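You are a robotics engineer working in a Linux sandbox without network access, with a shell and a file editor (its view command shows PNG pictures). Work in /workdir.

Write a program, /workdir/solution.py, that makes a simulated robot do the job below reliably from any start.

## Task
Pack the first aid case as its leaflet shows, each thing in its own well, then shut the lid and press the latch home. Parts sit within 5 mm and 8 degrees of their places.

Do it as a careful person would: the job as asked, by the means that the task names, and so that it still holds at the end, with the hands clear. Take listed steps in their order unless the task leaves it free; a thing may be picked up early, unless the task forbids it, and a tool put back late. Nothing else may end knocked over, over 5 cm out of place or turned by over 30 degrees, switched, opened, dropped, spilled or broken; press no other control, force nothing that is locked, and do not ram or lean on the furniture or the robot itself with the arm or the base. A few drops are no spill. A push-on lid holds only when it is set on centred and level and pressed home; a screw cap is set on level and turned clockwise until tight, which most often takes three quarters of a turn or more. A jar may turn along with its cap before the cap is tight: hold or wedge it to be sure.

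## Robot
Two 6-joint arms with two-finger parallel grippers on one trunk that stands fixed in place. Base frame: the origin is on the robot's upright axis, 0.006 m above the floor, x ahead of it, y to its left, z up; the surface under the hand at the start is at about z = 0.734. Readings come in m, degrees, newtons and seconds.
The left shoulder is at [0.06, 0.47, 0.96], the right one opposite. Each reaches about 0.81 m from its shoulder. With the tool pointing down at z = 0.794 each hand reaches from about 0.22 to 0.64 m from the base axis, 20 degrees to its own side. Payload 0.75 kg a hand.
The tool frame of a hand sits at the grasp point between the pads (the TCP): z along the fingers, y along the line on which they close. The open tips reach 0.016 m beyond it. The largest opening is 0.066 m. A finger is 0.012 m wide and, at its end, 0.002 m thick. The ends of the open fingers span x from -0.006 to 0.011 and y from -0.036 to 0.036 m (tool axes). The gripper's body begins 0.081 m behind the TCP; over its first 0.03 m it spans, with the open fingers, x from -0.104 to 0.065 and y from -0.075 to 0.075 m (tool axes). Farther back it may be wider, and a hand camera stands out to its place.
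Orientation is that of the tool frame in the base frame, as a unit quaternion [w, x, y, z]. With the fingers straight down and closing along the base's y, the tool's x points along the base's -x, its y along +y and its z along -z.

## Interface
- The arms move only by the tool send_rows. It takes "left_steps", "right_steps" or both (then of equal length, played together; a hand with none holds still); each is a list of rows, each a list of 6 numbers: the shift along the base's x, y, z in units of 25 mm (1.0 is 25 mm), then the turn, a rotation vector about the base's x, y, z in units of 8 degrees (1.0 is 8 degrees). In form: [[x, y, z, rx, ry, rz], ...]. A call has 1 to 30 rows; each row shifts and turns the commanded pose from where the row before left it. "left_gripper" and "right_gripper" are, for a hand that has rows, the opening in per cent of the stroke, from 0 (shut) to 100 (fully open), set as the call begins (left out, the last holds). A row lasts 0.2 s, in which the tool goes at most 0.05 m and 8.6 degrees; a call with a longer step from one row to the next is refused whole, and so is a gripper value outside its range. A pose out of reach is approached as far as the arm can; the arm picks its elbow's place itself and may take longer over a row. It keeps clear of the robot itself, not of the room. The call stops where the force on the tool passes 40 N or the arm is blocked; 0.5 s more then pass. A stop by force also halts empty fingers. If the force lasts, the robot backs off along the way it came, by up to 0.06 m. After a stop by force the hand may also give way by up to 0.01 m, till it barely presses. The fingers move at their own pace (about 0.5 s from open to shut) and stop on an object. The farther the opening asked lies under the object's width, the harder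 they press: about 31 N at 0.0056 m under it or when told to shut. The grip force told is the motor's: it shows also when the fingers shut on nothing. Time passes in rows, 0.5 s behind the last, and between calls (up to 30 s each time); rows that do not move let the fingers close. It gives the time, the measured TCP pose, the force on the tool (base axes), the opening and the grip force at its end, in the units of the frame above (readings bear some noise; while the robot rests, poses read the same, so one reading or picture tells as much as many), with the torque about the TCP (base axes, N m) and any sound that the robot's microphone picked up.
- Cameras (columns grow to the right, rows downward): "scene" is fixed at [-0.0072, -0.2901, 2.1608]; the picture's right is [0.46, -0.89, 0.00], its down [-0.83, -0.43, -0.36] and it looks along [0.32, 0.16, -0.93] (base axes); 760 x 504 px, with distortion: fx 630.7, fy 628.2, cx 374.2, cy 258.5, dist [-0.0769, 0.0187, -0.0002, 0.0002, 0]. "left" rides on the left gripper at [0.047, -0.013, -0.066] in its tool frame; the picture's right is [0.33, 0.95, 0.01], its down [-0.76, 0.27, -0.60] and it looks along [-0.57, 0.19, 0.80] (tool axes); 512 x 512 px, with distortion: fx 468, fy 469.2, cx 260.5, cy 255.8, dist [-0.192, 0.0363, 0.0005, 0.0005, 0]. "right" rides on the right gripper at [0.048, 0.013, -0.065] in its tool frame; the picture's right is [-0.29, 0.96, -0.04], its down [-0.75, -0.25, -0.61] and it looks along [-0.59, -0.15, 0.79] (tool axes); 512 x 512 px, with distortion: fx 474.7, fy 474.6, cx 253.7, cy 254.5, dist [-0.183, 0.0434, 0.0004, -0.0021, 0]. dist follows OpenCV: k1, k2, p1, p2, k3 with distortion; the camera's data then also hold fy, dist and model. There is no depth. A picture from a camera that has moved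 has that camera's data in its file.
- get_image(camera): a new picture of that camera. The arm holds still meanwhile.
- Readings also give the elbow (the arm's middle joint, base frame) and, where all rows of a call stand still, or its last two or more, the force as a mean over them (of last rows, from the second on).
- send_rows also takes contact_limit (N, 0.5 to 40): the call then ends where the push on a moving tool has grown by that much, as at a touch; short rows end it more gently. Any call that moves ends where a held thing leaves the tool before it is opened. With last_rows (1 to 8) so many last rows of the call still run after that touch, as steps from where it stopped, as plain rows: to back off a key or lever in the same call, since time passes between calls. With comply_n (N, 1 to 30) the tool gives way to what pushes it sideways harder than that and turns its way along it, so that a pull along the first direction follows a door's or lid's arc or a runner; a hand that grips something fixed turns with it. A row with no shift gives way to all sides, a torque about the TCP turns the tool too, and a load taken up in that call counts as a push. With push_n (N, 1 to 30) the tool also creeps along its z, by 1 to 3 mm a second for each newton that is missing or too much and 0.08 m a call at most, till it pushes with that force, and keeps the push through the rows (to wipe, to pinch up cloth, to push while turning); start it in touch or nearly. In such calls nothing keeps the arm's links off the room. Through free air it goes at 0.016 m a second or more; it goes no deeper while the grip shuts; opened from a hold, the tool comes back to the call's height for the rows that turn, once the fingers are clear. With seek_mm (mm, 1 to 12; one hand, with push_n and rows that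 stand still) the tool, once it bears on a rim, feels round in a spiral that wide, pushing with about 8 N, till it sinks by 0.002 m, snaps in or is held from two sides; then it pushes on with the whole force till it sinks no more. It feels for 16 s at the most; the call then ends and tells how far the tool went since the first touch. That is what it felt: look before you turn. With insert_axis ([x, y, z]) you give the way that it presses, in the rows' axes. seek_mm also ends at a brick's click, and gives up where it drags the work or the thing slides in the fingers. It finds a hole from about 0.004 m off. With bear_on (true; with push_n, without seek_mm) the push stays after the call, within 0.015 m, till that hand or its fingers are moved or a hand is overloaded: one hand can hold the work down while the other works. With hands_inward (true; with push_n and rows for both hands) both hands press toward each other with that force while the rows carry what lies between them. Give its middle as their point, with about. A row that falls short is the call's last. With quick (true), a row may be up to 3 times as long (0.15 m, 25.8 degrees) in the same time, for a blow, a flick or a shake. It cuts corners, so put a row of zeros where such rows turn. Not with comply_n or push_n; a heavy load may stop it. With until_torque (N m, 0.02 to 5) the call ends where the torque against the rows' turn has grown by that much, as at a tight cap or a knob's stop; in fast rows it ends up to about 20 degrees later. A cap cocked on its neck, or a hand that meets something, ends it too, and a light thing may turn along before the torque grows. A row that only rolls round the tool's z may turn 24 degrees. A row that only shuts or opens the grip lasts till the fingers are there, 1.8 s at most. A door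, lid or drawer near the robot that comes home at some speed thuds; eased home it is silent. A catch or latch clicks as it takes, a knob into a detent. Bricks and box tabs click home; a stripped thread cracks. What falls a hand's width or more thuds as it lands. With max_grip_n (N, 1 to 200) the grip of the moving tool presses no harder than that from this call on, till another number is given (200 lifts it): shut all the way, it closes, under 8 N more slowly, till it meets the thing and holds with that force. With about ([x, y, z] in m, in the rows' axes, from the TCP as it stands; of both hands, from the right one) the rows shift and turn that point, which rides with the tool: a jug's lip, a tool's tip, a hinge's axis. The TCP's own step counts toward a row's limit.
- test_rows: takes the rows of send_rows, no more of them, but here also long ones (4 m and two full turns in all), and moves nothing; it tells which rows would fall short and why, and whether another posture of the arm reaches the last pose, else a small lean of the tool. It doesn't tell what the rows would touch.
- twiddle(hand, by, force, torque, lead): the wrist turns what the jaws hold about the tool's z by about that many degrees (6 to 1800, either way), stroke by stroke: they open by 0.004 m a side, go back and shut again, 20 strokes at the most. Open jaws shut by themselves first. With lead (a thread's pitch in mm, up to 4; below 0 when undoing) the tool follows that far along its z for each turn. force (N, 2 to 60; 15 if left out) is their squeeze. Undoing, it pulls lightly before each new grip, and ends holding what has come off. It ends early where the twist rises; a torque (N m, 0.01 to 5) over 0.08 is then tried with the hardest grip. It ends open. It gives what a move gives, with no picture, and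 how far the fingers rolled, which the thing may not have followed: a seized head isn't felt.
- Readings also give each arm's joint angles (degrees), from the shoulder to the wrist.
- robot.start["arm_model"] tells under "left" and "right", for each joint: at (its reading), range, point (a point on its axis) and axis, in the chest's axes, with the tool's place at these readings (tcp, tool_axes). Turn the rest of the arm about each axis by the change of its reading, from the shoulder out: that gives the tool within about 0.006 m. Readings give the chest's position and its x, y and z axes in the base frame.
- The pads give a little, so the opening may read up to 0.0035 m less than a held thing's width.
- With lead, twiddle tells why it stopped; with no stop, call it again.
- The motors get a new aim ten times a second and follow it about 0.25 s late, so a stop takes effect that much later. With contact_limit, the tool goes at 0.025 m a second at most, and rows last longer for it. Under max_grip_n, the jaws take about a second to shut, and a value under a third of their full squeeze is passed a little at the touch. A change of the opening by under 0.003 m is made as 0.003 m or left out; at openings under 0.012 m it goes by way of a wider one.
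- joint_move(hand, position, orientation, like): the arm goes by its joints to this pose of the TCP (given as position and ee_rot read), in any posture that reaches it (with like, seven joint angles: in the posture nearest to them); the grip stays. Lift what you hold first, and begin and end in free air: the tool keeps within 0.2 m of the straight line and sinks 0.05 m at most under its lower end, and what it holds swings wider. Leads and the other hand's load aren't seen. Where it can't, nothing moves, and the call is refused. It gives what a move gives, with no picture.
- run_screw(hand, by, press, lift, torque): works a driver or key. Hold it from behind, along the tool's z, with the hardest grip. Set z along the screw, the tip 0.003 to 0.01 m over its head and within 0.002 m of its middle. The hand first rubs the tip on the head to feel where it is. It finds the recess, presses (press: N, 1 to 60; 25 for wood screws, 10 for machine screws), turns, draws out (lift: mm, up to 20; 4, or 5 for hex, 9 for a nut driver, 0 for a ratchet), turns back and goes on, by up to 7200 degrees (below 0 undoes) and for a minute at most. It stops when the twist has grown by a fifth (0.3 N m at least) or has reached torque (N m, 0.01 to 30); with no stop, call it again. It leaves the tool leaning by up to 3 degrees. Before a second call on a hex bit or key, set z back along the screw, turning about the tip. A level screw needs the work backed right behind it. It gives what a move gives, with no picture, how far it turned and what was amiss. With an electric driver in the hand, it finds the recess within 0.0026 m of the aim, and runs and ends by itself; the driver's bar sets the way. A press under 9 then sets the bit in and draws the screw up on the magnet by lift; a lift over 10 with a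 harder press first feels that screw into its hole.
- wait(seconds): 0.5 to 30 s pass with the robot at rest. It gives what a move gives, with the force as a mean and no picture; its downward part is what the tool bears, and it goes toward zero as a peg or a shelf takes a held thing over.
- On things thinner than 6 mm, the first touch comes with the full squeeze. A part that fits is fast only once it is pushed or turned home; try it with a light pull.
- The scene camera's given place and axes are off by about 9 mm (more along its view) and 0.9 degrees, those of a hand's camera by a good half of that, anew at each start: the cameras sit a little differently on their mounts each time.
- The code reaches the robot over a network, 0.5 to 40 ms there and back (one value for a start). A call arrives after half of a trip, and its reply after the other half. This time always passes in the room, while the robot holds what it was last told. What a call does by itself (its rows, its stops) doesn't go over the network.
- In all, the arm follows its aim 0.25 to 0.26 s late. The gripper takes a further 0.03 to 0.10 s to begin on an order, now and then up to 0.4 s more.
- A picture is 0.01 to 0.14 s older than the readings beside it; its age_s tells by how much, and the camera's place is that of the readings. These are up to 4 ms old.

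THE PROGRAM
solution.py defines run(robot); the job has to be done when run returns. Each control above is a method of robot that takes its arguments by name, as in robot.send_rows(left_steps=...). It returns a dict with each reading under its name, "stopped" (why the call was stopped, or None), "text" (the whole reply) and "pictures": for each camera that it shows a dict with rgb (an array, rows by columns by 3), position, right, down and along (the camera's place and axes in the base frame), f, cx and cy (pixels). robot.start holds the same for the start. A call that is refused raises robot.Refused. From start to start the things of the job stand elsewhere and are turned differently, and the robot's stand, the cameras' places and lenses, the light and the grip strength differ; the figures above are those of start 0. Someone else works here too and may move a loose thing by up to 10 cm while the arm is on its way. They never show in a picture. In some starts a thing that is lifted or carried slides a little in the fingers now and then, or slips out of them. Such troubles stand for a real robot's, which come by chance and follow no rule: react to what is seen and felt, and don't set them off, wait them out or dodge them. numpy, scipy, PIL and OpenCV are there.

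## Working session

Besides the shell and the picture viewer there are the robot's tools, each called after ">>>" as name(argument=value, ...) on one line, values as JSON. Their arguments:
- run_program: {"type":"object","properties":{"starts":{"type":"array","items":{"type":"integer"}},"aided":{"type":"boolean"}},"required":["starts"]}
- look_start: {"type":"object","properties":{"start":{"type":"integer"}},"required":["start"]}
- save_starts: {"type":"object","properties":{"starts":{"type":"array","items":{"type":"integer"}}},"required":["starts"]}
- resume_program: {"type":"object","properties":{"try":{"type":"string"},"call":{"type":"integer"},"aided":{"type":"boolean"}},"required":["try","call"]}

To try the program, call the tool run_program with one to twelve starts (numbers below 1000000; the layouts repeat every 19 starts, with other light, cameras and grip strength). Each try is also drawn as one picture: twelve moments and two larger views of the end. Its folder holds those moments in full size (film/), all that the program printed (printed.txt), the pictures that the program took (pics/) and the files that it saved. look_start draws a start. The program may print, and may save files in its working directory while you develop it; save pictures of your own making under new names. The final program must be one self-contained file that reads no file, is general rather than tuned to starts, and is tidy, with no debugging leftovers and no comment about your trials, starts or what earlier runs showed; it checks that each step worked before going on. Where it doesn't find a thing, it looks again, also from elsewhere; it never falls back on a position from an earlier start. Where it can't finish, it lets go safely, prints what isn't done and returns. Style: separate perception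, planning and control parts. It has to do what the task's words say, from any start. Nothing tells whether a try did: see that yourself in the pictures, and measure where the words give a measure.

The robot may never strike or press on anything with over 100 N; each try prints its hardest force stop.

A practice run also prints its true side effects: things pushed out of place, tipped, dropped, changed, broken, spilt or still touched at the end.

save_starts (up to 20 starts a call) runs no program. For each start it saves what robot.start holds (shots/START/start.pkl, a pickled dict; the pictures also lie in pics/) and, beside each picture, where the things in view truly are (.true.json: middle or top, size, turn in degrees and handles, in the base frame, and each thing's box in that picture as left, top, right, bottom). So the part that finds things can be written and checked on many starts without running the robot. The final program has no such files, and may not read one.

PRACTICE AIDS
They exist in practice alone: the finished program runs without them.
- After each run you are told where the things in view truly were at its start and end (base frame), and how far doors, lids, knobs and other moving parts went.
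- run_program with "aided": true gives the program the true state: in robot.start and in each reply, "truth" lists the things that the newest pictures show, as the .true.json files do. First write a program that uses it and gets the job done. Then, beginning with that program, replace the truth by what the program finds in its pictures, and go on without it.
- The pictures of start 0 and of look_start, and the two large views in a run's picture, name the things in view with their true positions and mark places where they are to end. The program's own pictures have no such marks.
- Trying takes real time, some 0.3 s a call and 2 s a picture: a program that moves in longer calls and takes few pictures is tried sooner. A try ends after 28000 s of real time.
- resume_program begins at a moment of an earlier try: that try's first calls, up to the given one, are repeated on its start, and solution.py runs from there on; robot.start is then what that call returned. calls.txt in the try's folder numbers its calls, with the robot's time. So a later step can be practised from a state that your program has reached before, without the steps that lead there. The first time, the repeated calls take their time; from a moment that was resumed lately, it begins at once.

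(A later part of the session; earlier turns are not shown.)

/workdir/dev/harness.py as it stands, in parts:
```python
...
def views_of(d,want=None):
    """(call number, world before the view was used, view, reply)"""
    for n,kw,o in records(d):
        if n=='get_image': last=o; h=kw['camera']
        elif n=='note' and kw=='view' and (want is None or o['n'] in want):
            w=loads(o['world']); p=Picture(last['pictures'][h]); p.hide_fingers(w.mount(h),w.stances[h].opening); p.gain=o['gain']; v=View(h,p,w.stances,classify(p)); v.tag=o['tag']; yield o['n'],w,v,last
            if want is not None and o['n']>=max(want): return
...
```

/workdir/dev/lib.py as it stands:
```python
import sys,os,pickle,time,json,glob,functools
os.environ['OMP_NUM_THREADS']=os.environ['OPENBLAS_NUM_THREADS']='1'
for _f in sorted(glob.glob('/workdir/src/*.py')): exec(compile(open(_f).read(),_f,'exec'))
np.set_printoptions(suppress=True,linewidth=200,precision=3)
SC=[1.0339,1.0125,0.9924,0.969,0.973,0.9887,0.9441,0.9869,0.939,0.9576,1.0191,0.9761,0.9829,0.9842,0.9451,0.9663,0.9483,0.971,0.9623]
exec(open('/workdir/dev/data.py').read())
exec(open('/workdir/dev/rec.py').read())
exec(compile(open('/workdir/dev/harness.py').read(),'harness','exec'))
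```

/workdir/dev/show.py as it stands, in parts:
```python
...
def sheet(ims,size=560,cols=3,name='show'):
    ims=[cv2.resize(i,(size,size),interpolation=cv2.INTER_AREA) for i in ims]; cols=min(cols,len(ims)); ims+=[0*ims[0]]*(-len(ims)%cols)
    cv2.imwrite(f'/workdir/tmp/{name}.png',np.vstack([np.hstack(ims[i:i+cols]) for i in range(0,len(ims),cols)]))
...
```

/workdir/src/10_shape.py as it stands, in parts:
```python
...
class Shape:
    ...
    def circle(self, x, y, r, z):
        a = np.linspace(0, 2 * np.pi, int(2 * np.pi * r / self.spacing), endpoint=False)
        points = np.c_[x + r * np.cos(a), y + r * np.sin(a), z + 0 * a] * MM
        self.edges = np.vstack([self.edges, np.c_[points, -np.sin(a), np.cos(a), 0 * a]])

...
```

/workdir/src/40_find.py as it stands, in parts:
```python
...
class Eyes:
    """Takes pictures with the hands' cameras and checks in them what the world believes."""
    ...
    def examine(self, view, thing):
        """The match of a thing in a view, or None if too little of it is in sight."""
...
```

```bash
cd /workdir && cat src/80_close.py; sed -n '/^class Finder/,$p' src/40_find.py | head -120
```

```text
class Closer:
    """Shuts the lid and presses the latch home."""

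    def __init__(self, world, hands, eyes, finder, planner):
        self.world, self.hands, self.eyes, self.finder, self.planner = world, hands, eyes, finder, planner
        self.presses, self.clicked = 0, False

    def inspect(self):
        """Measure where the case stands and, if that can be seen, how far its lid and latch are open."""
        world, case, places, found = self.world, self.world.first(CASE), [], False
        world.loosen(case, doubt(5, 5, 0, 0, 0, 3))
        for attempt, distance in enumerate((0.22, 0.3, 0.3, 0.4)):
            latch = world.covers()[1][1]
            front = carry(latch, np.mgrid[-30:31:10, -9:-8, -30:1:5].reshape(3, -1).T * MM)
            hand = HANDS[(int(latch[1, 3] < 0) + attempt) % 2]
            self.hands.park(other_hand(hand))
            view = self.hands.look_at(hand, np.vstack([front, world.points(case, most=25)]), distance, slant=(20, 65),
                                      effort=0.05, unlike=[*places, *carry(latch, np.array([X, -X, Z]))])
            if view and self.eyes.confirm(view, case):
                found = True
                if self.finder.covers(view):
                    world.ghosts = []
                    return True
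            places += [world.camera(view)[:3, 3]] if view else []
        if not found:
            raise lost(case)
        return False

    def approach(self, stroke, opening):
        """Bring a hand to where its work begins; gives the rest of the stroke, corrected by a last look."""
        world, hands, hand, case = self.world, self.hands, stroke.hand, self.world.first(CASE)
        planned = inverse(world.pose(case)) @ stroke.tools
        hands.grip(hand, opening)
        hands.go(hand, solve_joints(hand, stroke.tools[0]))
        if self.eyes.confirm(self.eyes.take(hand), case) is False:
            raise lost(case)
        hands.slide(hand, world.pose(case) @ planned[1], 0.01, learning=0.7)
        return world.pose(case) @ planned[2:]

    def shut_lid(self, stroke):
        world, hand = self.world, stroke.hand
        self.hands.park(other_hand(hand))
        tools = self.approach(stroke, STROKE)
        world.ghosts, world.lid = world.covers(), 0.0
        try:
            self.hands.arms[hand].follow([solve_joints(hand, tools[:-1])], 0.012, learning=0.0)
        finally:
            self.hands.slide(hand, world.tool(hand) @ inverse(tools[-2]) @ tools[-1], 0.006, learning=0.0)
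        self.hands.withdraw(hand)

    def press_latch(self, holding, folding):
        """One hand bears on the lid, so that the case can't slide away from the other."""
        world, hands = self.world, self.hands
        holder, pusher = hands.arms[holding.hand], hands.arms[folding.hand]
        hands.park(pusher.hand)
        on_lid = self.approach(holding, 0.0)[-1]
        try:
            hands.slide(holder.hand, on_lid, 0.006, learning=0.0)
            holder.bear(-Z, 18 + 3 * self.presses, 0.012)
            pusher.follow([solve_joints(pusher.hand, self.approach(folding, 0.0))], 0.006, learning=0.0)
            world.latch, self.presses = 0.0, self.presses + 1
            on_latch, inward = world.tool(pusher.hand), world.pose(world.first(CASE))[:3, 1]
            try:
                pusher.bear(inward, 32, 0.012)
            finally:
                self.clicked |= pusher.heard("click")
                hands.slide(pusher.hand, shift(*-0.008 * inward) @ on_latch, 0.01, learning=0.0)
                hands.withdraw(pusher.hand)
        finally:
            hands.slide(holder.hand, shift(z=0.015) @ on_lid, 0.01, learning=0.0)
        hands.withdraw(holder.hand)

    def close(self):
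        """Tells whether the case is shut and latched; if not, the hands can't get at it where it stands."""
        world = self.world
        for _ in range(8):
            seen = self.inspect()
            if world.lid > 60 * DEG:
                act, strokes = self.shut_lid, [self.planner.lowering()]
            elif world.lid > 4 * DEG:
                raise Setback("something keeps the lid from shutting", 10)
            elif (self.clicked and world.latch < 15 * DEG) or (seen and self.presses > 1 and world.latch < 2.5 * DEG):
                return True
            else:
                act, strokes = self.press_latch, self.planner.latching()
            if not all(stroke.hand for stroke in strokes) or self.planner.cost() == np.inf:
                return False
            act(*strokes)
        raise Setback("the case won't shut", 10)


class Finder:
    """Looks for the table, the leaflet and the things in views, without knowing where they are."""

    def __init__(self, world, eyes):
        self.world, self.eyes = world, eyes
        self.random = np.random.default_rng(0)
        self.patterns = {kind: Pattern(kind, self.random) for kind in [CASE, *(seat.kind for seat in SEATS), LATCH]}

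    def _bare(self, views, points):
        """How surely the views show the bare table at each point; 0.4 where none can tell."""
        world, total, count = self.world, 0.04, 0.1
        hiding = [(CASE_BULK, world.within(CASE, np.eye(4)))] + world.covers()
        for view in views:
            camera, shown = inverse(world.camera(view)), view.picture.valid[::2, ::2].astype(np.uint8)
            for shape, pose in hiding:
                outline = np.column_stack(view.cells(carry(camera @ pose, shape.skin * world.scale)))
                cv2.fillConvexPoly(shown, cv2.convexHull(outline.astype(np.int32)), 0)
            u, v = view.cells(carry(camera, points))
            bare = (view.classes[v, u, IS_TABLE] > 200) & (view.classes[v, u, IS_WHITE] < 80)
            total, count = total + bare * shown[v, u], count + shown[v, u]
        return total / count

    def desk(self, views):
        """Fits the table's outline: bare table just inside it and none just outside."""
        run = np.linspace(-1, 1, 25)
        border = np.vstack([np.c_[run, 0 * run + k][:, ::order] for k in (-1, 1) for order in (1, -1)])
        rings = [border * (DESK + k * MM) for k in (-70, -35, -12, 12, 35, 70)]
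        points, signs = np.pad(np.vstack(rings), ((0, 0), (0, 1))) + self.world.table * Z, np.repeat([1, -1], 300)

        def score(poses):
            return self._bare(views, carry(poses, points)) @ signs

        self.world.desk = climb(score, shift(0.57, -0.12)[None], lambda poses, noise: poses @ to_pose(noise * doubt(30, 80, 0, 0, 0, 4)),
                                9, self.random)[0][0]

    def leaflet(self, views):
        """Fits the board by its place, turn and width: it hides the table, which shows all round it."""
        world = self.world
        along, up = np.linspace(-0.5, 0.5, 15), np.linspace(0, 0.35, 8)
        border = np.r_[np.c_[0 * along, along], np.c_[up, 0 * up + 0.5], np.c_[up, 0 * up - 0.5]]
        outward = np.repeat([(-1, 0), (0, 1), (0, -1)], (15, 8, 8), 0)
        rings = np.pad([border + k * outward for k in (-0.12, -0.05, -0.015, 0.015, 0.05, 0.12)], ((0, 0), (0, 0), (0, 1)))

        def pose(guesses):
            return shift(guesses[..., 0], guesses[..., 1], world.table + 4 * MM) @ turn(2, guesses[..., 2]) @ LEAFLET_LEAN

        def score(guesses):
            points = carry(pose(guesses), rings.reshape(-1, 3) * guesses[:, 3, None, None])
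            return self._bare(views, points) @ np.repeat([-1, 1], 3 * len(border)) - ((guesses[:, 3] - 0.42) / 0.03) ** 2

        guesses = self.random.uniform([0.45, -0.75, -0.4, 0.42], [0.85, 0.45, 0.4, 0.42], (2500, 4))
        guesses = guesses[np.argsort(-score(guesses))[:4]]
        guesses, scores = climb(score, guesses, lambda g, noise: g + noise[..., :4] * [0.015, 0.025, 0.08, 0.02], 8, self.random, 4)
        best = guesses[scores.argmax()]
        world.leaflet = leaflet_shape(best[3] + 0.012), pose(best)

    def _use_up(self, views, placed):
        """Strike from the views the colours that these shapes, with their poses and scales, account for."""
        for view in views:
            camera = inverse(self.world.camera(view))
            for shape, pose, scale in placed:
                pose = scaled(camera @ pose, 1 / scale)
                u, v = view.cells(carry(pose, shape.skin))
                cells = np.mgrid[u.min():u.max():2, v.min():v.max():2].reshape(2, -1).T
                depth, _, colour = shape.cast(inverse(pose)[:3, 3], view.picture.rays(2 * cells) @ pose[:3, :3])
                (u, v), colour = cells[np.isfinite(depth)].T, colour[np.isfinite(depth)]
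                used = np.zeros_like(view.classes)
                used[v, u, palette_odds(chroma(colour)).argmax(1)] = used[v, u, IN_VIEW] = 1
                view.classes[cv2.dilate(used, np.ones((3, 3))) > 0] = 0

    def _candidates(self, kind, views, fallen_at):
        """The most promising poses of a kind, by its colours alone."""
        world, pattern, random, tumbled = self.world, self.patterns[kind], self.random, fallen_at is not None
        cameras = [world.camera(view) for view in views]
        key = np.bincount(pattern.colours, np.where(pattern.colours == IS_WHITE, 0.01, 1 + 9 * (pattern.colours == IS_YELLOW))).argmax()
        rests = scaled(np.array(kind.rests), world.scale)
        seeds = [np.zeros((0, 4, 4))]
        for view, camera in zip(views, cameras):
            cells = np.argwhere(view.classes[..., key] > 150)[:, ::-1]
            spots = on_plane(camera, view.picture.rays(2 * cells), world.table + 0.05)
            on_desk = np.all(np.abs(carry(inverse(world.desk), spots)[:, :2]) < DESK, 1)
            cells = cells[np.linalg.norm((spots - fallen_at)[:, :2], axis=1) < 0.18 if tumbled else on_desk]
            if len(cells) < 12:
                continue
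            count = 6000 if tumbled else 1500
            poses = turn(2, random.uniform(0, 2 * np.pi, count)) @ rests[random.integers(-len(rests), len(rests), count).clip(0)]
            poses[:, 2, 3] += world.table
            if tumbled:
                poses = shift(z=random.uniform(0, 0.1, count)) @ poses @ to_pose(random.normal(size=(count, 6)) * doubt(0, 0, 0, 25, 25, 25))
            marks = carry(poses, random.choice(pattern.points[pattern.colours == key], (count, 1)) * world.scale)[:, 0]
            poses[:, :3, 3] += on_plane(camera, view.picture.rays(2 * random.choice(cells, count)), marks[:, 2:]) - marks
            seeds.append(poses[np.argsort(-pattern.score(view, camera, poses, world.scale, tumbled))[:count // 15]])

        def score(poses):
            scores = [pattern.score(view, camera, poses, world.scale, tumbled) for view, camera in zip(views, cameras)]
            return np.average(np.sort(scores, 0)[:-4:-1], 0, (5, 3, 2)[:len(views)]) - 0.1 * np.abs(np.abs(poses[:, 2, 2]) - abs(rests[0, 2, 2])) * (not tumbled)

        def vary(poses, noise):
            steps = noise * doubt(6, 6, 6 * tumbled, 15 * tumbled, 15 * tumbled, 15)
            return shift(*np.moveaxis(poses[:, :3, 3], -1, 0)) @ to_pose(steps) @ scaled(poses, 0)

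        def distinct(poses, scores, most):
            chosen = []
            for pose in poses[np.argsort(-scores)[:(scores > 0.2).sum()]]:
                if len(chosen) < most and all(offset(kind, pose, other) > 0.02 for other in chosen):
                    chosen.append(pose)
            return np.array(chosen)

        seeds = np.concatenate(seeds)
        seeds = distinct(seeds, score(seeds), 40 if tumbled else 14)
        return distinct(*climb(score, seeds, vary, 6 + 14 * tumbled, random, 12), 20 if tumbled else 7) if len(seeds) else []

    def _try(self, kind, pose, views, spread):
        """How well the best views show the thing near this pose, and the pose that they give."""
        world, pattern = self.world, self.patterns[kind]
        with world.supposing():
            thing = world.add(kind, pose, spread)
            merits = [pattern.score(view, world.camera(view), pose[None], world.scale)[0] for view in views]
            best, marks = [views[k] for k in np.argsort(merits)[:-4:-1]], []
            for view in best:
```

```bash
cd /workdir && sed -n '/    def _try/,$p' src/40_find.py | tail -n +8; python3 dev/show.py -s380 045_start237 579:reel 619:reel 622:reel 624:reel 2>&1 | tail -3
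```

```text
            for view in best:
                world.forget_drift(view.hand)
                match = self.eyes.examine(view, thing)
                if match and match.score > 0.2 and match.share > 0.3:
                    world.absorb(view, thing, match)
                    marks.append(match.score * match.colour)
            fitted = shift(*pose[:3, 3]) @ to_pose(world.state[thing.slot]) @ scaled(pose, 0)
        usual = abs(abs(pose[2, 2]) - abs(kind.rests[0][2, 2])) < 0.5
        return sum(sorted(marks)[-2:]) / min(len(views), 2) * (1 if usual else 0.7), fitted

    def things(self, kinds, views, spread, fallen_at=None):
        """Adds to the world those of the kinds (one entry for each thing) that the views show.

        They rest on the bare table, unless they have fallen at a given place: there they may lie anyhow.
        """
        world, wanted, found, tumbled = self.world, list(kinds), [], fallen_at is not None
        if not views:
            return found
        views = [View(view.hand, view.picture, view.stances, classify(view.picture)) for view in views]
        known = [(thing.kind.shape, world.pose(thing)) for thing in world.things] + world.covers()
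        self._use_up(views, [(*pair, world.scale) for pair in known] + ([(*world.leaflet, 1)] if world.leaflet else []))
        for rank in range(3):  # other things have white parts, so the white carton comes last
            group = [kind for kind in dict.fromkeys(kinds) if {TRAY: 0, WHITE_CARTON: 2}.get(kind, 1) == rank]
            trials = [(*self._try(kind, pose @ turn(2, spin), views, spread), kind) for kind in group
                      for pose in self._candidates(kind, views, fallen_at) for spin in (0, np.pi)[:1 + (kind is TRAY)]]
            for mark, pose, kind in sorted(trials, key=lambda trial: -trial[0]):
                free = not any(self._overlap(kind, pose, thing, tumbled) for thing in world.things)
                if mark > 0.4 * kind.proof and kind in wanted and free:
                    wanted.remove(kind)
                    found.append(world.add(kind, pose @ turn(2, kind.round * tumbled * heading(pose[2, :2])), spread / 2))
                    self._use_up(views, [(kind.shape, pose, world.scale)])
        return found

    def moved_case(self, view):
        """Looks for the case, with all that is in it, some way from where it was; tells whether it is found."""
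        world, case = self.world, self.world.first(CASE)
        before, spread = world.pose(case), doubt(18, 18, 0.3, 0.1, 0.1, 7)

        def mark(pose):
            with world.supposing():
                world.put(case, pose, spread)
                match = self.eyes.examine(view, case)
                return match.score * min(match.count / 300, 1) if match else 0

        grid = np.mgrid[-0.1:0.11:0.05, -0.1:0.11:0.05, -36:37:18].reshape(3, -1)
        best = max(before @ shift(*grid[:2]) @ turn(2, grid[2] * DEG), key=mark)
        if mark(best) < 0.42:
            return False
        world.put(case, best, spread)
        return self.eyes.confirm(view, case)

    def covers(self, view):
        """Measures by the latch how far it and the lid stand open; tells whether the view shows it."""
        world, case, fits = self.world, self.world.first(CASE), [(0.3, None)]
        for angle in np.arange(0, 81, 10) * DEG:
            poses = world.within(CASE, latch_pose(np.arange(116) * DEG, angle))
            guess = poses[self.patterns[LATCH].score(view, world.camera(view), poses, world.scale).argmax()]
            with world.supposing():
                thing = world.add(LATCH, guess, doubt(0.7, 2, 2, 6, 0.2, 0.2), case)
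                if (match := self.eyes.examine(view, thing)) and match.share > 0.6:
                    world.absorb(view, thing, match)
                    fits.append((match.score * min(match.colour / 0.6, 1), inverse(world.pose(case)) @ world.pose(thing)))
        pose = max(fits, key=lambda fit: fit[0])[1]
        if pose is not None:
            world.lid, world.latch = np.maximum(cover_angles(scaled(pose, 1 / world.scale)), 0)
        return pose is not None

    def _overlap(self, kind, pose, thing, tumbled):
        blocks = (CASE_BULK if thing.kind is CASE and not tumbled else thing.kind.shape).blocks
        core = kind.shape.middle + (kind.shape.skin[:100] - kind.shape.middle) * np.linspace(0, 0.7, 100)[:, None]
        points = carry(scaled(inverse(self.world.pose(thing)) @ pose, 1 / self.world.scale), core)
        return block_distance(points[:, None] - blocks[:, :3], blocks[:, 3:]).min() < -0.8 * MM


def offset(kind, a, b):
    """About how far a thing's outer parts move between two poses, apart from its symmetry."""
    return np.linalg.norm(a[:3, 3] - b[:3, 3]) + twist(kind, a, b) * kind.shape.reach


def twist(kind, a, b):
    """The angle between two poses of a thing, apart from its symmetry."""
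    turns = (inverse(a) @ b @ kind.symmetry)[:, :3, :3]
    return np.arccos(np.clip((turns[:, 2, 2] if kind.round else (np.trace(turns, 0, 1, 2) - 1) / 2).max(), -1, 1))
```

View /workdir/tmp/show.png

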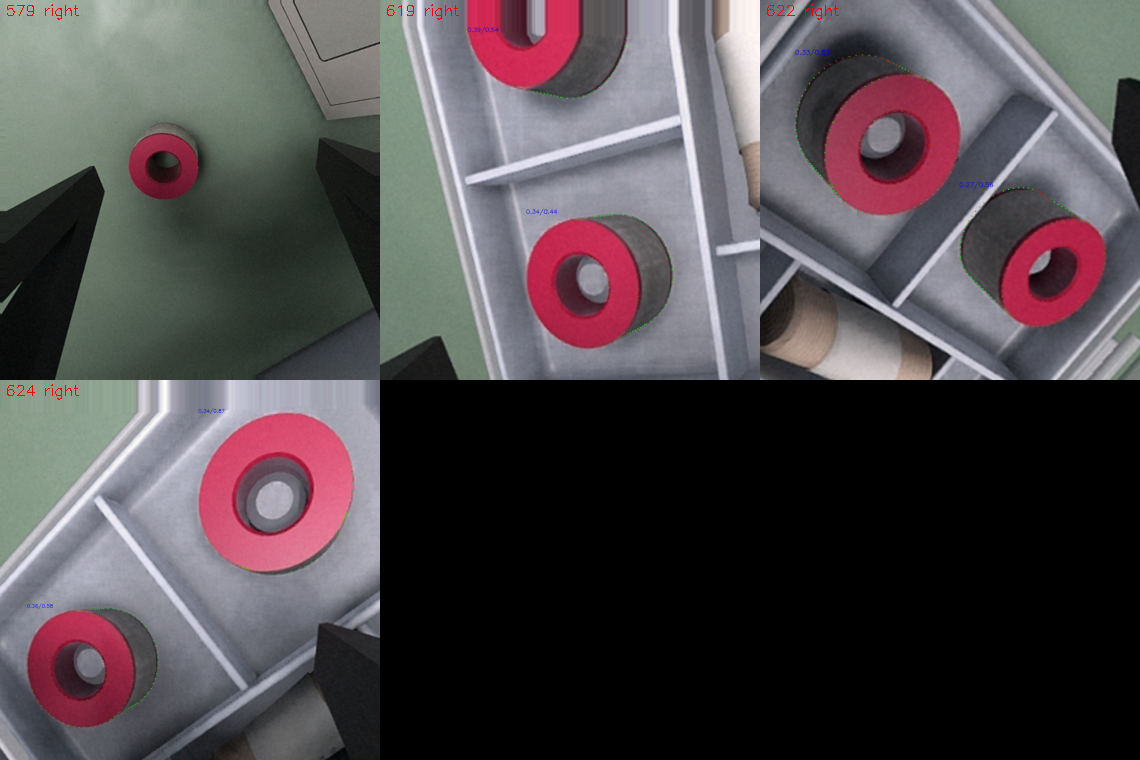

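```bash
cd /workdir && cat src/30_edges.py | sed -n '/^class Match/,$p;/^def classify/,/^@/p' | head -170; cat dev/show.py
```

```text
# show.py dir n[:thing] ... -> tmp/show.png  (believed model in blue, fitted in green/red)
exec(open('/workdir/dev/lib.py').read())
def overlay(w,v,names=None,z=2,crop=True):
    im=cv2.resize(np.clip(v.picture.raw*v.picture.gain,0,255).astype(np.uint8)[...,::-1],None,fx=z,fy=z,interpolation=cv2.INTER_CUBIC); P=[]
    E=Eyes(None,w)
    for t in w.things:
        if names and (short(t.kind) not in names or (t.holder is None and any(o.holder for o in w.all(t.kind)) and "all" not in names)): continue
        m=E.examine(v,t)
        if not m: continue
        P.append(m.pixels)
        for p,k in zip(m.pixels,m.weight): cv2.circle(im,tuple(int(x) for x in ((p+.5)*z-.5)*16),12,(0,int(255*min(1,k*2)),int(255*(1-min(1,k*2)))),-1,cv2.LINE_AA,4)
        cv2.putText(im,f'{m.score:.2f}/{m.colour:.2f}',tuple((m.pixels.min(0)*z).astype(int)),0,.45,(255,0,0))
    if names and P and crop:
        P=np.vstack(P)*z; c=(P.max(0)+P.min(0))/2; r=np.ptp(P,axis=0).max()/2+25*z
        im=cv2.getRectSubPix(im,(int(2*r),int(2*r)),tuple(c))
    return im
def sheet(ims,size=560,cols=3,name='show'):
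    ims=[cv2.resize(i,(size,size),interpolation=cv2.INTER_AREA) for i in ims]; cols=min(cols,len(ims)); ims+=[0*ims[0]]*(-len(ims)%cols)
    cv2.imwrite(f'/workdir/tmp/{name}.png',np.vstack([np.hstack(ims[i:i+cols]) for i in range(0,len(ims),cols)]))
if __name__=='__main__':
    ims=[]; size=480
    for a in sys.argv[1:]:
        if 'start' in a: d=a; continue
        if a.startswith('-s'): size=int(a[2:]); continue
        n,*names=a.split(':')
        for n,w,v,o in views_of(d,[int(n)]): im=cv2.resize(overlay(w,v,names,3),(size,size),interpolation=cv2.INTER_AREA); cv2.putText(im,f'{n} {v.hand}',(5,15),0,.5,(0,0,255)); ims.append(im)
    sheet(ims,size)
```

```bash
cd /workdir && cat src/30_edges.py; sed -n '1,/^class Eyes/p' src/40_find.py
```

```text
# ==================================================================================================
# Perception
# ==================================================================================================


def chroma(rgb):
    """Red and blue against green, as logarithms: nearly the same in light and shade."""
    log = np.log(np.asarray(rgb, np.float32) + 15)
    return np.stack([log[..., 0] - log[..., 1], log[..., 2] - log[..., 1]], -1)


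def tint_distance(seen, wanted):
    """How far a chroma lies from the wanted one, which shade and glare may have paled."""
    part = np.clip((seen * wanted).sum(-1) / ((wanted ** 2).sum(-1) + 1e-6), 0.5, 1.25)
    return np.linalg.norm(seen - part[..., None] * wanted, axis=-1)


class Picture:
    """A camera picture freed of its distortion."""

    def __init__(self, data):
        height, width = data["rgb"].shape[:2]
        margin = 24
        self.size = np.array([width, height]) + 2 * margin
        self.focal = float(data["f"])
        self.centre = np.array([data["cx"], data["cy"]]) + margin
        lens = np.array([[data["f"], 0, data["cx"]], [0, data.get("fy", data["f"]), data["cy"]], [0, 0, 1]])
        ideal = np.array([[self.focal, 0, self.centre[0]], [0, self.focal, self.centre[1]], [0, 0, 1]])
        u, v = cv2.initUndistortRectifyMap(lens, np.array(data.get("dist", np.zeros(5)), float), None,
                                           ideal, tuple(self.size), cv2.CV_32FC1)
        self.raw = cv2.remap(np.ascontiguousarray(data["rgb"]), u, v, cv2.INTER_CUBIC,
                             borderMode=cv2.BORDER_REPLICATE)
        self.valid = (u > 1) & (u < width - 2) & (v > 1) & (v < height - 2)
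        self.gain = np.ones(3, np.float32)
        self._smooth = None

    @property
    def rgb(self):
        if self._smooth is None:
            self._smooth = cv2.GaussianBlur(self.raw.astype(np.float32), (0, 0), 0.6)
        return self._smooth

    def project(self, points):
        return points[..., :2] / np.maximum(points[..., 2:], 1e-4) * self.focal + self.centre

    def rays(self, pixels):
        flat = (pixels - self.centre) / self.focal
        return np.concatenate([flat, np.ones_like(flat[..., :1])], -1)

    def shows(self, pixels):
        index = np.clip(np.round(pixels), 0, self.size - 1).astype(int)
        inside = np.all((pixels > 0) & (pixels < self.size - 1), -1)
        return inside & self.valid[index[..., 1], index[..., 0]]

    def fingers(self, mount, opening, margin):
        """Where the fingers come in the picture, widened by `margin` pixels."""
        mask = np.zeros(self.valid.shape, np.uint8)
        for side in (-1, 1):
            points = carry(inverse(mount), finger_points(side, opening, np.arange(16, -60, -4)).reshape(-1, 3))
            outline = cv2.convexHull(self.project(points[points[:, 2] > 0.012]).astype(np.int32))
            cv2.fillConvexPoly(mask, outline, 1)
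            cv2.polylines(mask, [outline], True, 1, 2 * margin)
        return mask > 0

    def hide_fingers(self, mount, opening):
        dark = (self.rgb.max(-1) < 62) & (np.ptp(self.rgb, axis=-1) < 14) & self.fingers(mount, opening, 30)
        dark = cv2.morphologyEx(dark.astype(np.uint8), cv2.MORPH_OPEN, np.ones((5, 5)))
        self.valid &= cv2.dilate(dark, np.ones((9, 9))) == 0

    def colours(self, pixels):
        return self.gain * cv2.remap(self.rgb, pixels.astype(np.float32), None, cv2.INTER_LINEAR,
                                     borderMode=cv2.BORDER_REPLICATE)


def trace(solids, rays, up):
    """Depth, shaded colour and owner of what each ray meets among (shape, pose in the camera)."""
    depth, owner = np.full(len(rays), np.inf), np.full(len(rays), -1)
    colour = np.tile(np.array(TABLE, float), (len(rays), 1))
    directions = unit(rays)
    for number, (shape, pose) in enumerate(solids):
        middle = pose[:3, :3] @ shape.middle + pose[:3, 3]
        near = np.flatnonzero(middle @ middle - (directions @ middle) ** 2 < shape.reach ** 2)
        t, normal, paint = shape.cast(inverse(pose)[:3, 3], rays[near] @ pose[:3, :3])
        first = t < depth[near]
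        light = 0.45 + 0.55 * np.clip(normal[first] @ (up @ pose[:3, :3]), 0, 1)
        depth[near[first]], owner[near[first]] = t[first], number
        colour[near[first]] = paint[first] * light[:, None]
    return depth, colour, owner


class EdgeMatch:
    """The visible edges of one shape, each with the picture's edges that it might belong to.

    A step is a small motion of the shape in its own frame; `spread` is a square root of the
    covariance that is believed for it.
    """

    CANDIDATES = 8

    def __init__(self, picture, shape, pose, others, up, spread, most):
        edges = shape.edges_from(inverse(pose)[:3, 3])
        points = carry(pose, edges[:, :3])
        keep = np.flatnonzero((points[:, 2] > 0.015) & picture.shows(picture.project(points)))
        keep = thin_out(keep, 3 * most)
        solids = [(shape, pose)] + others
        depth = trace(solids, points[keep] / points[keep, 2:], up)[0]
        keep = thin_out(keep[depth > points[keep, 2] - 1.5 * MM], most)
        self.count = len(keep)
        if self.count < 8:
            return
        local, points, tangent = edges[keep, :3], points[keep], edges[keep, 3:] @ pose[:3, :3].T
        self.index, self.pixels = keep, picture.project(points)
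        along = unit(picture.project(points + 1e-4 * tangent) - self.pixels)
        self.normals = np.c_[-along[:, 1], along[:, 0]]
        self.zoom = picture.focal / points[:, 2]
        slope = np.c_[self.normals, -(self.normals * points[:, :2]).sum(1) / points[:, 2]]
        slope = self.zoom[:, None] * slope @ pose[:3, :3]
        self.jacobian = np.c_[slope, np.cross(local, slope)]
        self.doubt = np.sqrt(np.mean(np.sum((self.jacobian @ spread) ** 2, 1)))
        self.range = int(np.clip(3.5 * self.doubt + 5, 7, 110))
        sides = [trace(solids, picture.rays(self.pixels + k * 1.2 * self.normals), up) for k in (-1, 1)]
        self._search(picture, along, sides)

    def _search(self, picture, along, sides):
        offsets = np.arange(-self.range - 2, self.range + 3)
        track = self.pixels[:, None] + offsets[:, None] * self.normals[:, None]
        strips = [picture.colours(track + k * 2.0 * along[:, None]) for k in (-1, 0, 1)]
        strip = sum(strips) / 3
        across = np.linalg.norm(strip[:, 2:] - strip[:, :-2], axis=-1)
        lengthwise = np.linalg.norm(strips[2] - strips[0], axis=-1)[:, 2:-2] / 2
        before, peak, after = across[:, :-2], across[:, 1:-1], across[:, 2:]
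        seen = strip[:, :-4], strip[:, 4:]
        contrast = peak / (3 + 0.02 * (seen[0] + seen[1]).mean(-1))
        quality = (peak > before) * (peak >= after) * picture.shows(track[:, 2:-2])
        quality = quality * contrast ** 2 / (contrast ** 2 + 1) * peak ** 2 / (peak ** 2 + 6 * lengthwise ** 2 + 1)
        for colour, (_, wanted, owner) in zip(seen, sides):
            tint = chroma(wanted)[:, None]
            miss = tint_distance(chroma(colour), tint) / (0.14 + 0.2 * np.linalg.norm(tint, axis=-1))
            floor = np.where(owner == 0, 0.15, 0.6)[:, None]
            quality = quality * (floor + (1 - floor) * np.exp(-0.5 * miss ** 2))
        step = np.log((sides[1][1] + 15) / (sides[0][1] + 15))
        agreement = (unit(np.log((seen[1] + 15) / (seen[0] + 15))) * unit(step)[:, None]).sum(-1)
        trust = np.clip(np.linalg.norm(step, axis=-1), 0, np.where((sides[0][2] == 0) & (sides[1][2] == 0), 0.9, 0.6))
        quality = quality * (1 - trust[:, None] * np.clip(0.8 - agreement, 0, 1))
        place = offsets[2:-2] + np.clip(0.5 * (after - before) / (2 * peak - before - after + 1e-6), -0.5, 0.5)
        best = np.argsort(-quality, 1)[:, :self.CANDIDATES]
        self.place, self.quality = np.take_along_axis(place, best, 1), np.take_along_axis(quality, best, 1)

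    def _support(self, moved, width):
        return self.quality * np.exp(-0.5 * ((self.place - moved[..., None]) / width) ** 2)

    def explore(self, mean, spread, random):
        """The step that fits best, by a random search that narrows down from the belief."""
        effect, start = self.jacobian @ spread, self.jacobian @ mean
        grid = np.arange(-self.range - 3, self.range + 3.01, 0.5)
        rows = np.arange(self.count) * len(grid)
        guesses = random.normal(size=(2500 if self.doubt > 6 else 600, 6)) * 1.2
        width, jitter = max(1.2, 0.22 * self.doubt), 0.35
        inner = np.linalg.cholesky(np.linalg.inv(effect.T @ effect / self.count / max(self.doubt / 2, 1) ** 2 + np.eye(6)))
        for _ in range(7):
            table = self._support(np.tile(grid[:, None], self.count), width).max(-1).T
            table[:, [0, -1]] = 0
            cell = np.clip(np.round((guesses @ effect.T + start - grid[0]) * 2), 0, len(grid) - 1)
            score = table.ravel()[cell.astype(int) + rows].mean(1) - 0.002 * (guesses ** 2).sum(1)
            elite = guesses[np.argsort(-score)[:25]]
            guesses = np.vstack([elite, np.repeat(elite, 16, 0) + jitter * random.normal(size=(400, 6)) @ inner.T])
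            width, jitter = max(1.2, 0.68 * width), 0.72 * jitter
        return mean + spread @ elite[0]

    def refine(self, step, mean, spread):
        """Least squares from `step` on; leaves the measurement in `normal`, `pull` and `score`."""
        noise = np.hypot(0.6, 0.2 * MM * self.zoom)
        for widen in (3.0, 3.0, 2.2, 2.2, 1.6, 1.6, 1.6):
            support = self._support(self.jacobian @ step, widen * noise[:, None])
            self.target = self.place[np.arange(self.count), support.argmax(1)]
            self.weight = support.max(1)
            weighted = self.jacobian.T * self.weight / noise ** 2 * min(1.0, 70 / self.count)
            self.normal, self.pull = weighted @ self.jacobian, weighted @ self.target
            step = mean + spread @ np.linalg.solve(spread.T @ self.normal @ spread + np.eye(6),
                                                   spread.T @ (self.pull - self.normal @ mean))
        self.score = self.weight.mean()
        return step


def thin_out(items, most):
    return items[np.linspace(0, len(items) - 1, most).astype(int)] if len(items) > most else items


def fit_pose(picture, shape, believed, spread, others, up):
    """Fits a shape to a picture; gives None where too little of it is in view."""
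    random, pose = np.random.default_rng(0), believed
    for stage in range(4):
        mean = to_step(inverse(pose) @ believed)
        narrow = (1.0, 0.25, 0.0, 0.0)[stage]
        match = EdgeMatch(picture, shape, pose, others, up, spread * narrow, 250 if narrow else 600)
        if match.count < 8:
            return None
        step = np.zeros(6)
        if match.doubt > 1.0:
            step = match.explore(mean * (stage == 0), spread * narrow, random)
        step = match.refine(step, mean, spread)
        if stage < 3:
            pose = pose @ to_pose(step)
    match.about, match.pose = pose, pose @ to_pose(step)
    match.surprise = np.linalg.norm(np.linalg.solve(spread, step - mean))
    return match


# The tints that each colour takes: chroma and its spread, first when pale or shaded, then when full.
PALETTE = np.array([[(-0.09, -0.09, 0.030), (-0.12, -0.13, 0.040)], [(-0.02, -0.06, 0.035), (0.03, 0.07, 0.045)],
                    [(0.14, -0.11, 0.045), (0.11, -0.24, 0.050)], [(0.07, -0.45, 0.070), (0.16, -1.70, 0.120)],
                    [(0.04, 0.22, 0.060), (0.45, 0.80, 0.150)], [(-0.19, 0.01, 0.045), (-0.40, 0.25, 0.110)],
                    [(0.28, -0.28, 0.070), (0.55, -0.80, 0.150)], [(0.45, -0.03, 0.100), (1.30, -0.10, 0.200)],
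                    [(-0.35, -0.24, 0.070), (-1.20, -0.60, 0.180)]], np.float32)
IS_TABLE, IS_WHITE, IS_BEIGE, IS_YELLOW, IS_PURPLE, IS_BLUE, IS_BROWN, IS_RED, IS_GREEN, IN_VIEW = range(10)


def palette_odds(tints):
    start, run = PALETTE[:, 0].T, (PALETTE[:, 1] - PALETTE[:, 0]).T
    red, blue = (tints[..., k, None] - start[k] for k in (0, 1))
    part = np.clip((red * run[0] + blue * run[1]) / (run[0] ** 2 + run[1] ** 2), 0, 1)
    return np.exp(-0.5 * ((red - part * run[0]) ** 2 + (blue - part * run[1]) ** 2) / (start[2] + part * run[2]) ** 2)


def classify(picture):
    """For every second pixel, how well it passes for each colour of the palette (0 to 255)."""
    rgb, valid = picture.gain * cv2.blur(picture.raw, (3, 3))[::2, ::2], picture.valid[::2, ::2]
    light = np.log(rgb.max(-1) + 15)
    light -= np.percentile(light[valid], 50) if valid.any() else 0
    odds = palette_odds(chroma(rgb))
    odds /= np.maximum(odds.max(-1, keepdims=True), 0.03)
    odds[..., IS_WHITE] *= np.clip(2 * light + 2.3, 0, 1)
    return (255 * valid[..., None] * np.dstack([odds, valid])).astype(np.uint8)


def on_plane(camera, rays, height):
    """Where a camera's rays meet a level plane."""
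    rays = rays @ camera[:3, :3].T
    return camera[:3, 3] + rays * (height - camera[2, 3]) / np.minimum(rays[..., 2:], -1e-3)


def climb(score, guesses, vary, rounds, random, families=1):
    """Improves the best guesses by ever smaller random changes; gives them with their scores."""
    for size in np.geomspace(1, 0.12, rounds):
        brood = np.concatenate([guesses[None], vary(guesses, size * random.normal(size=(400 // families, len(guesses), 6)))])
        scores = score(brood.reshape((-1,) + guesses.shape[1:])).reshape(brood.shape[:2])
        guesses = brood[scores.argmax(0), np.arange(len(guesses))]
    return guesses, scores.max(0)


class Pattern:
    """Points on a shape with their colours, and points just around it that should lack them."""

    def __init__(self, kind, random):
        shape, rows = kind.shape, []
        for way in unit(random.normal(size=(150, 3)) + 2.5 * Z * (kind in (CASE, TRAY))):
            eye = shape.middle + way
            rays = shape.middle + random.uniform(-1, 1, (30, 3)) * shape.half - eye
            depth, normal, colour = shape.cast(eye, rays)
            rows.append(np.c_[eye + depth[:, None] * rays, normal, colour][np.isfinite(depth)])
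        rows = np.vstack(rows)
        colours = palette_odds(chroma(rows[:, 6:])).argmax(1)
        share = np.bincount(colours)[colours] ** -0.7
        picks = random.choice(len(rows), 200 if kind is CASE else 90, False, share / share.sum())
        self.points, self.normals, self.colours = rows[picks, :3], rows[picks, 3:6], colours[picks]
        ways = unit(random.normal(size=(600, 3)))
        height = shape.skin[:500] @ ways.T
        outermost = (height > height.max(0) - 1.5 * MM) * random.uniform(size=height.shape)
        picks = np.flatnonzero(outermost.any(1))[:90]
        self.ways = ways[outermost[picks].argmax(1)]
        self.halo, self.contrast = shape.skin[picks] + 5 * MM * self.ways, 0.1 if kind is CASE else 0.6
        self.own = {IS_GREEN} if kind is LATCH else set(self.colours)

    def score(self, view, camera, poses, scale, on_white=False):
        """How well a picture bears out each of the poses; on a white ground only the coloured parts tell."""
        poses = scaled(inverse(camera) @ poses, 1 / scale).astype(np.float32)
        towards = unit(inverse(poses)[:, :3, 3])
        u, v = view.cells(carry(poses, self.points.astype(np.float32)))
        facing, agreement = np.maximum(towards @ self.normals.T, 0), view.classes[v, u, self.colours]
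        telling = np.maximum(agreement, view.classes[v, u, IN_VIEW]).clip(255 if on_white else 80)
        facing *= (self.colours != IS_WHITE) | (not on_white)
        inside = (facing * agreement).sum(1) / ((facing * telling).sum(1) + 1e-9)
        u, v = view.cells(carry(poses, self.halo.astype(np.float32)))
        grazing = np.exp(-(towards @ self.ways.T / 0.3) ** 2)
        outside = np.max([view.classes[v, u, colour] for colour in self.own], 0) / 255
        return inside - self.contrast * (grazing * outside).sum(1) / (grazing.sum(1) + 1e-9)


class Eyes:
```

```bash
cd /workdir && cat > tmp/t.py <<'E'
__name__='x'
exec(open('/workdir/dev/show.py').read())
ims=[]
for n,w,v,o in views_of('045_start237',[619,624]):
    t=[t for t in w.all(REEL) if not t.seat][0]; m=Eyes(None,w).examine(v,t); z=6
    im=cv2.resize(np.clip(v.picture.raw*v.picture.gain,0,255).astype(np.uint8)[...,::-1],None,fx=z,fy=z,interpolation=cv2.INTER_CUBIC)
    for p,k in zip(m.pixels,m.weight): cv2.circle(im,tuple(int(x) for x in ((p+.5)*z-.5)),2,(0,255,0) if k>.3 else (255,200,0),-1)
    P=m.pixels*z; c=(P.max(0)+P.min(0))/2; r=np.ptp(P,axis=0).max()/2+8*z; ims.append(cv2.getRectSubPix(im,(int(2*r),int(2*r)),tuple(c)))
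sheet(ims,600)
E
python3 tmp/t.py
```

```text
(no output)
```

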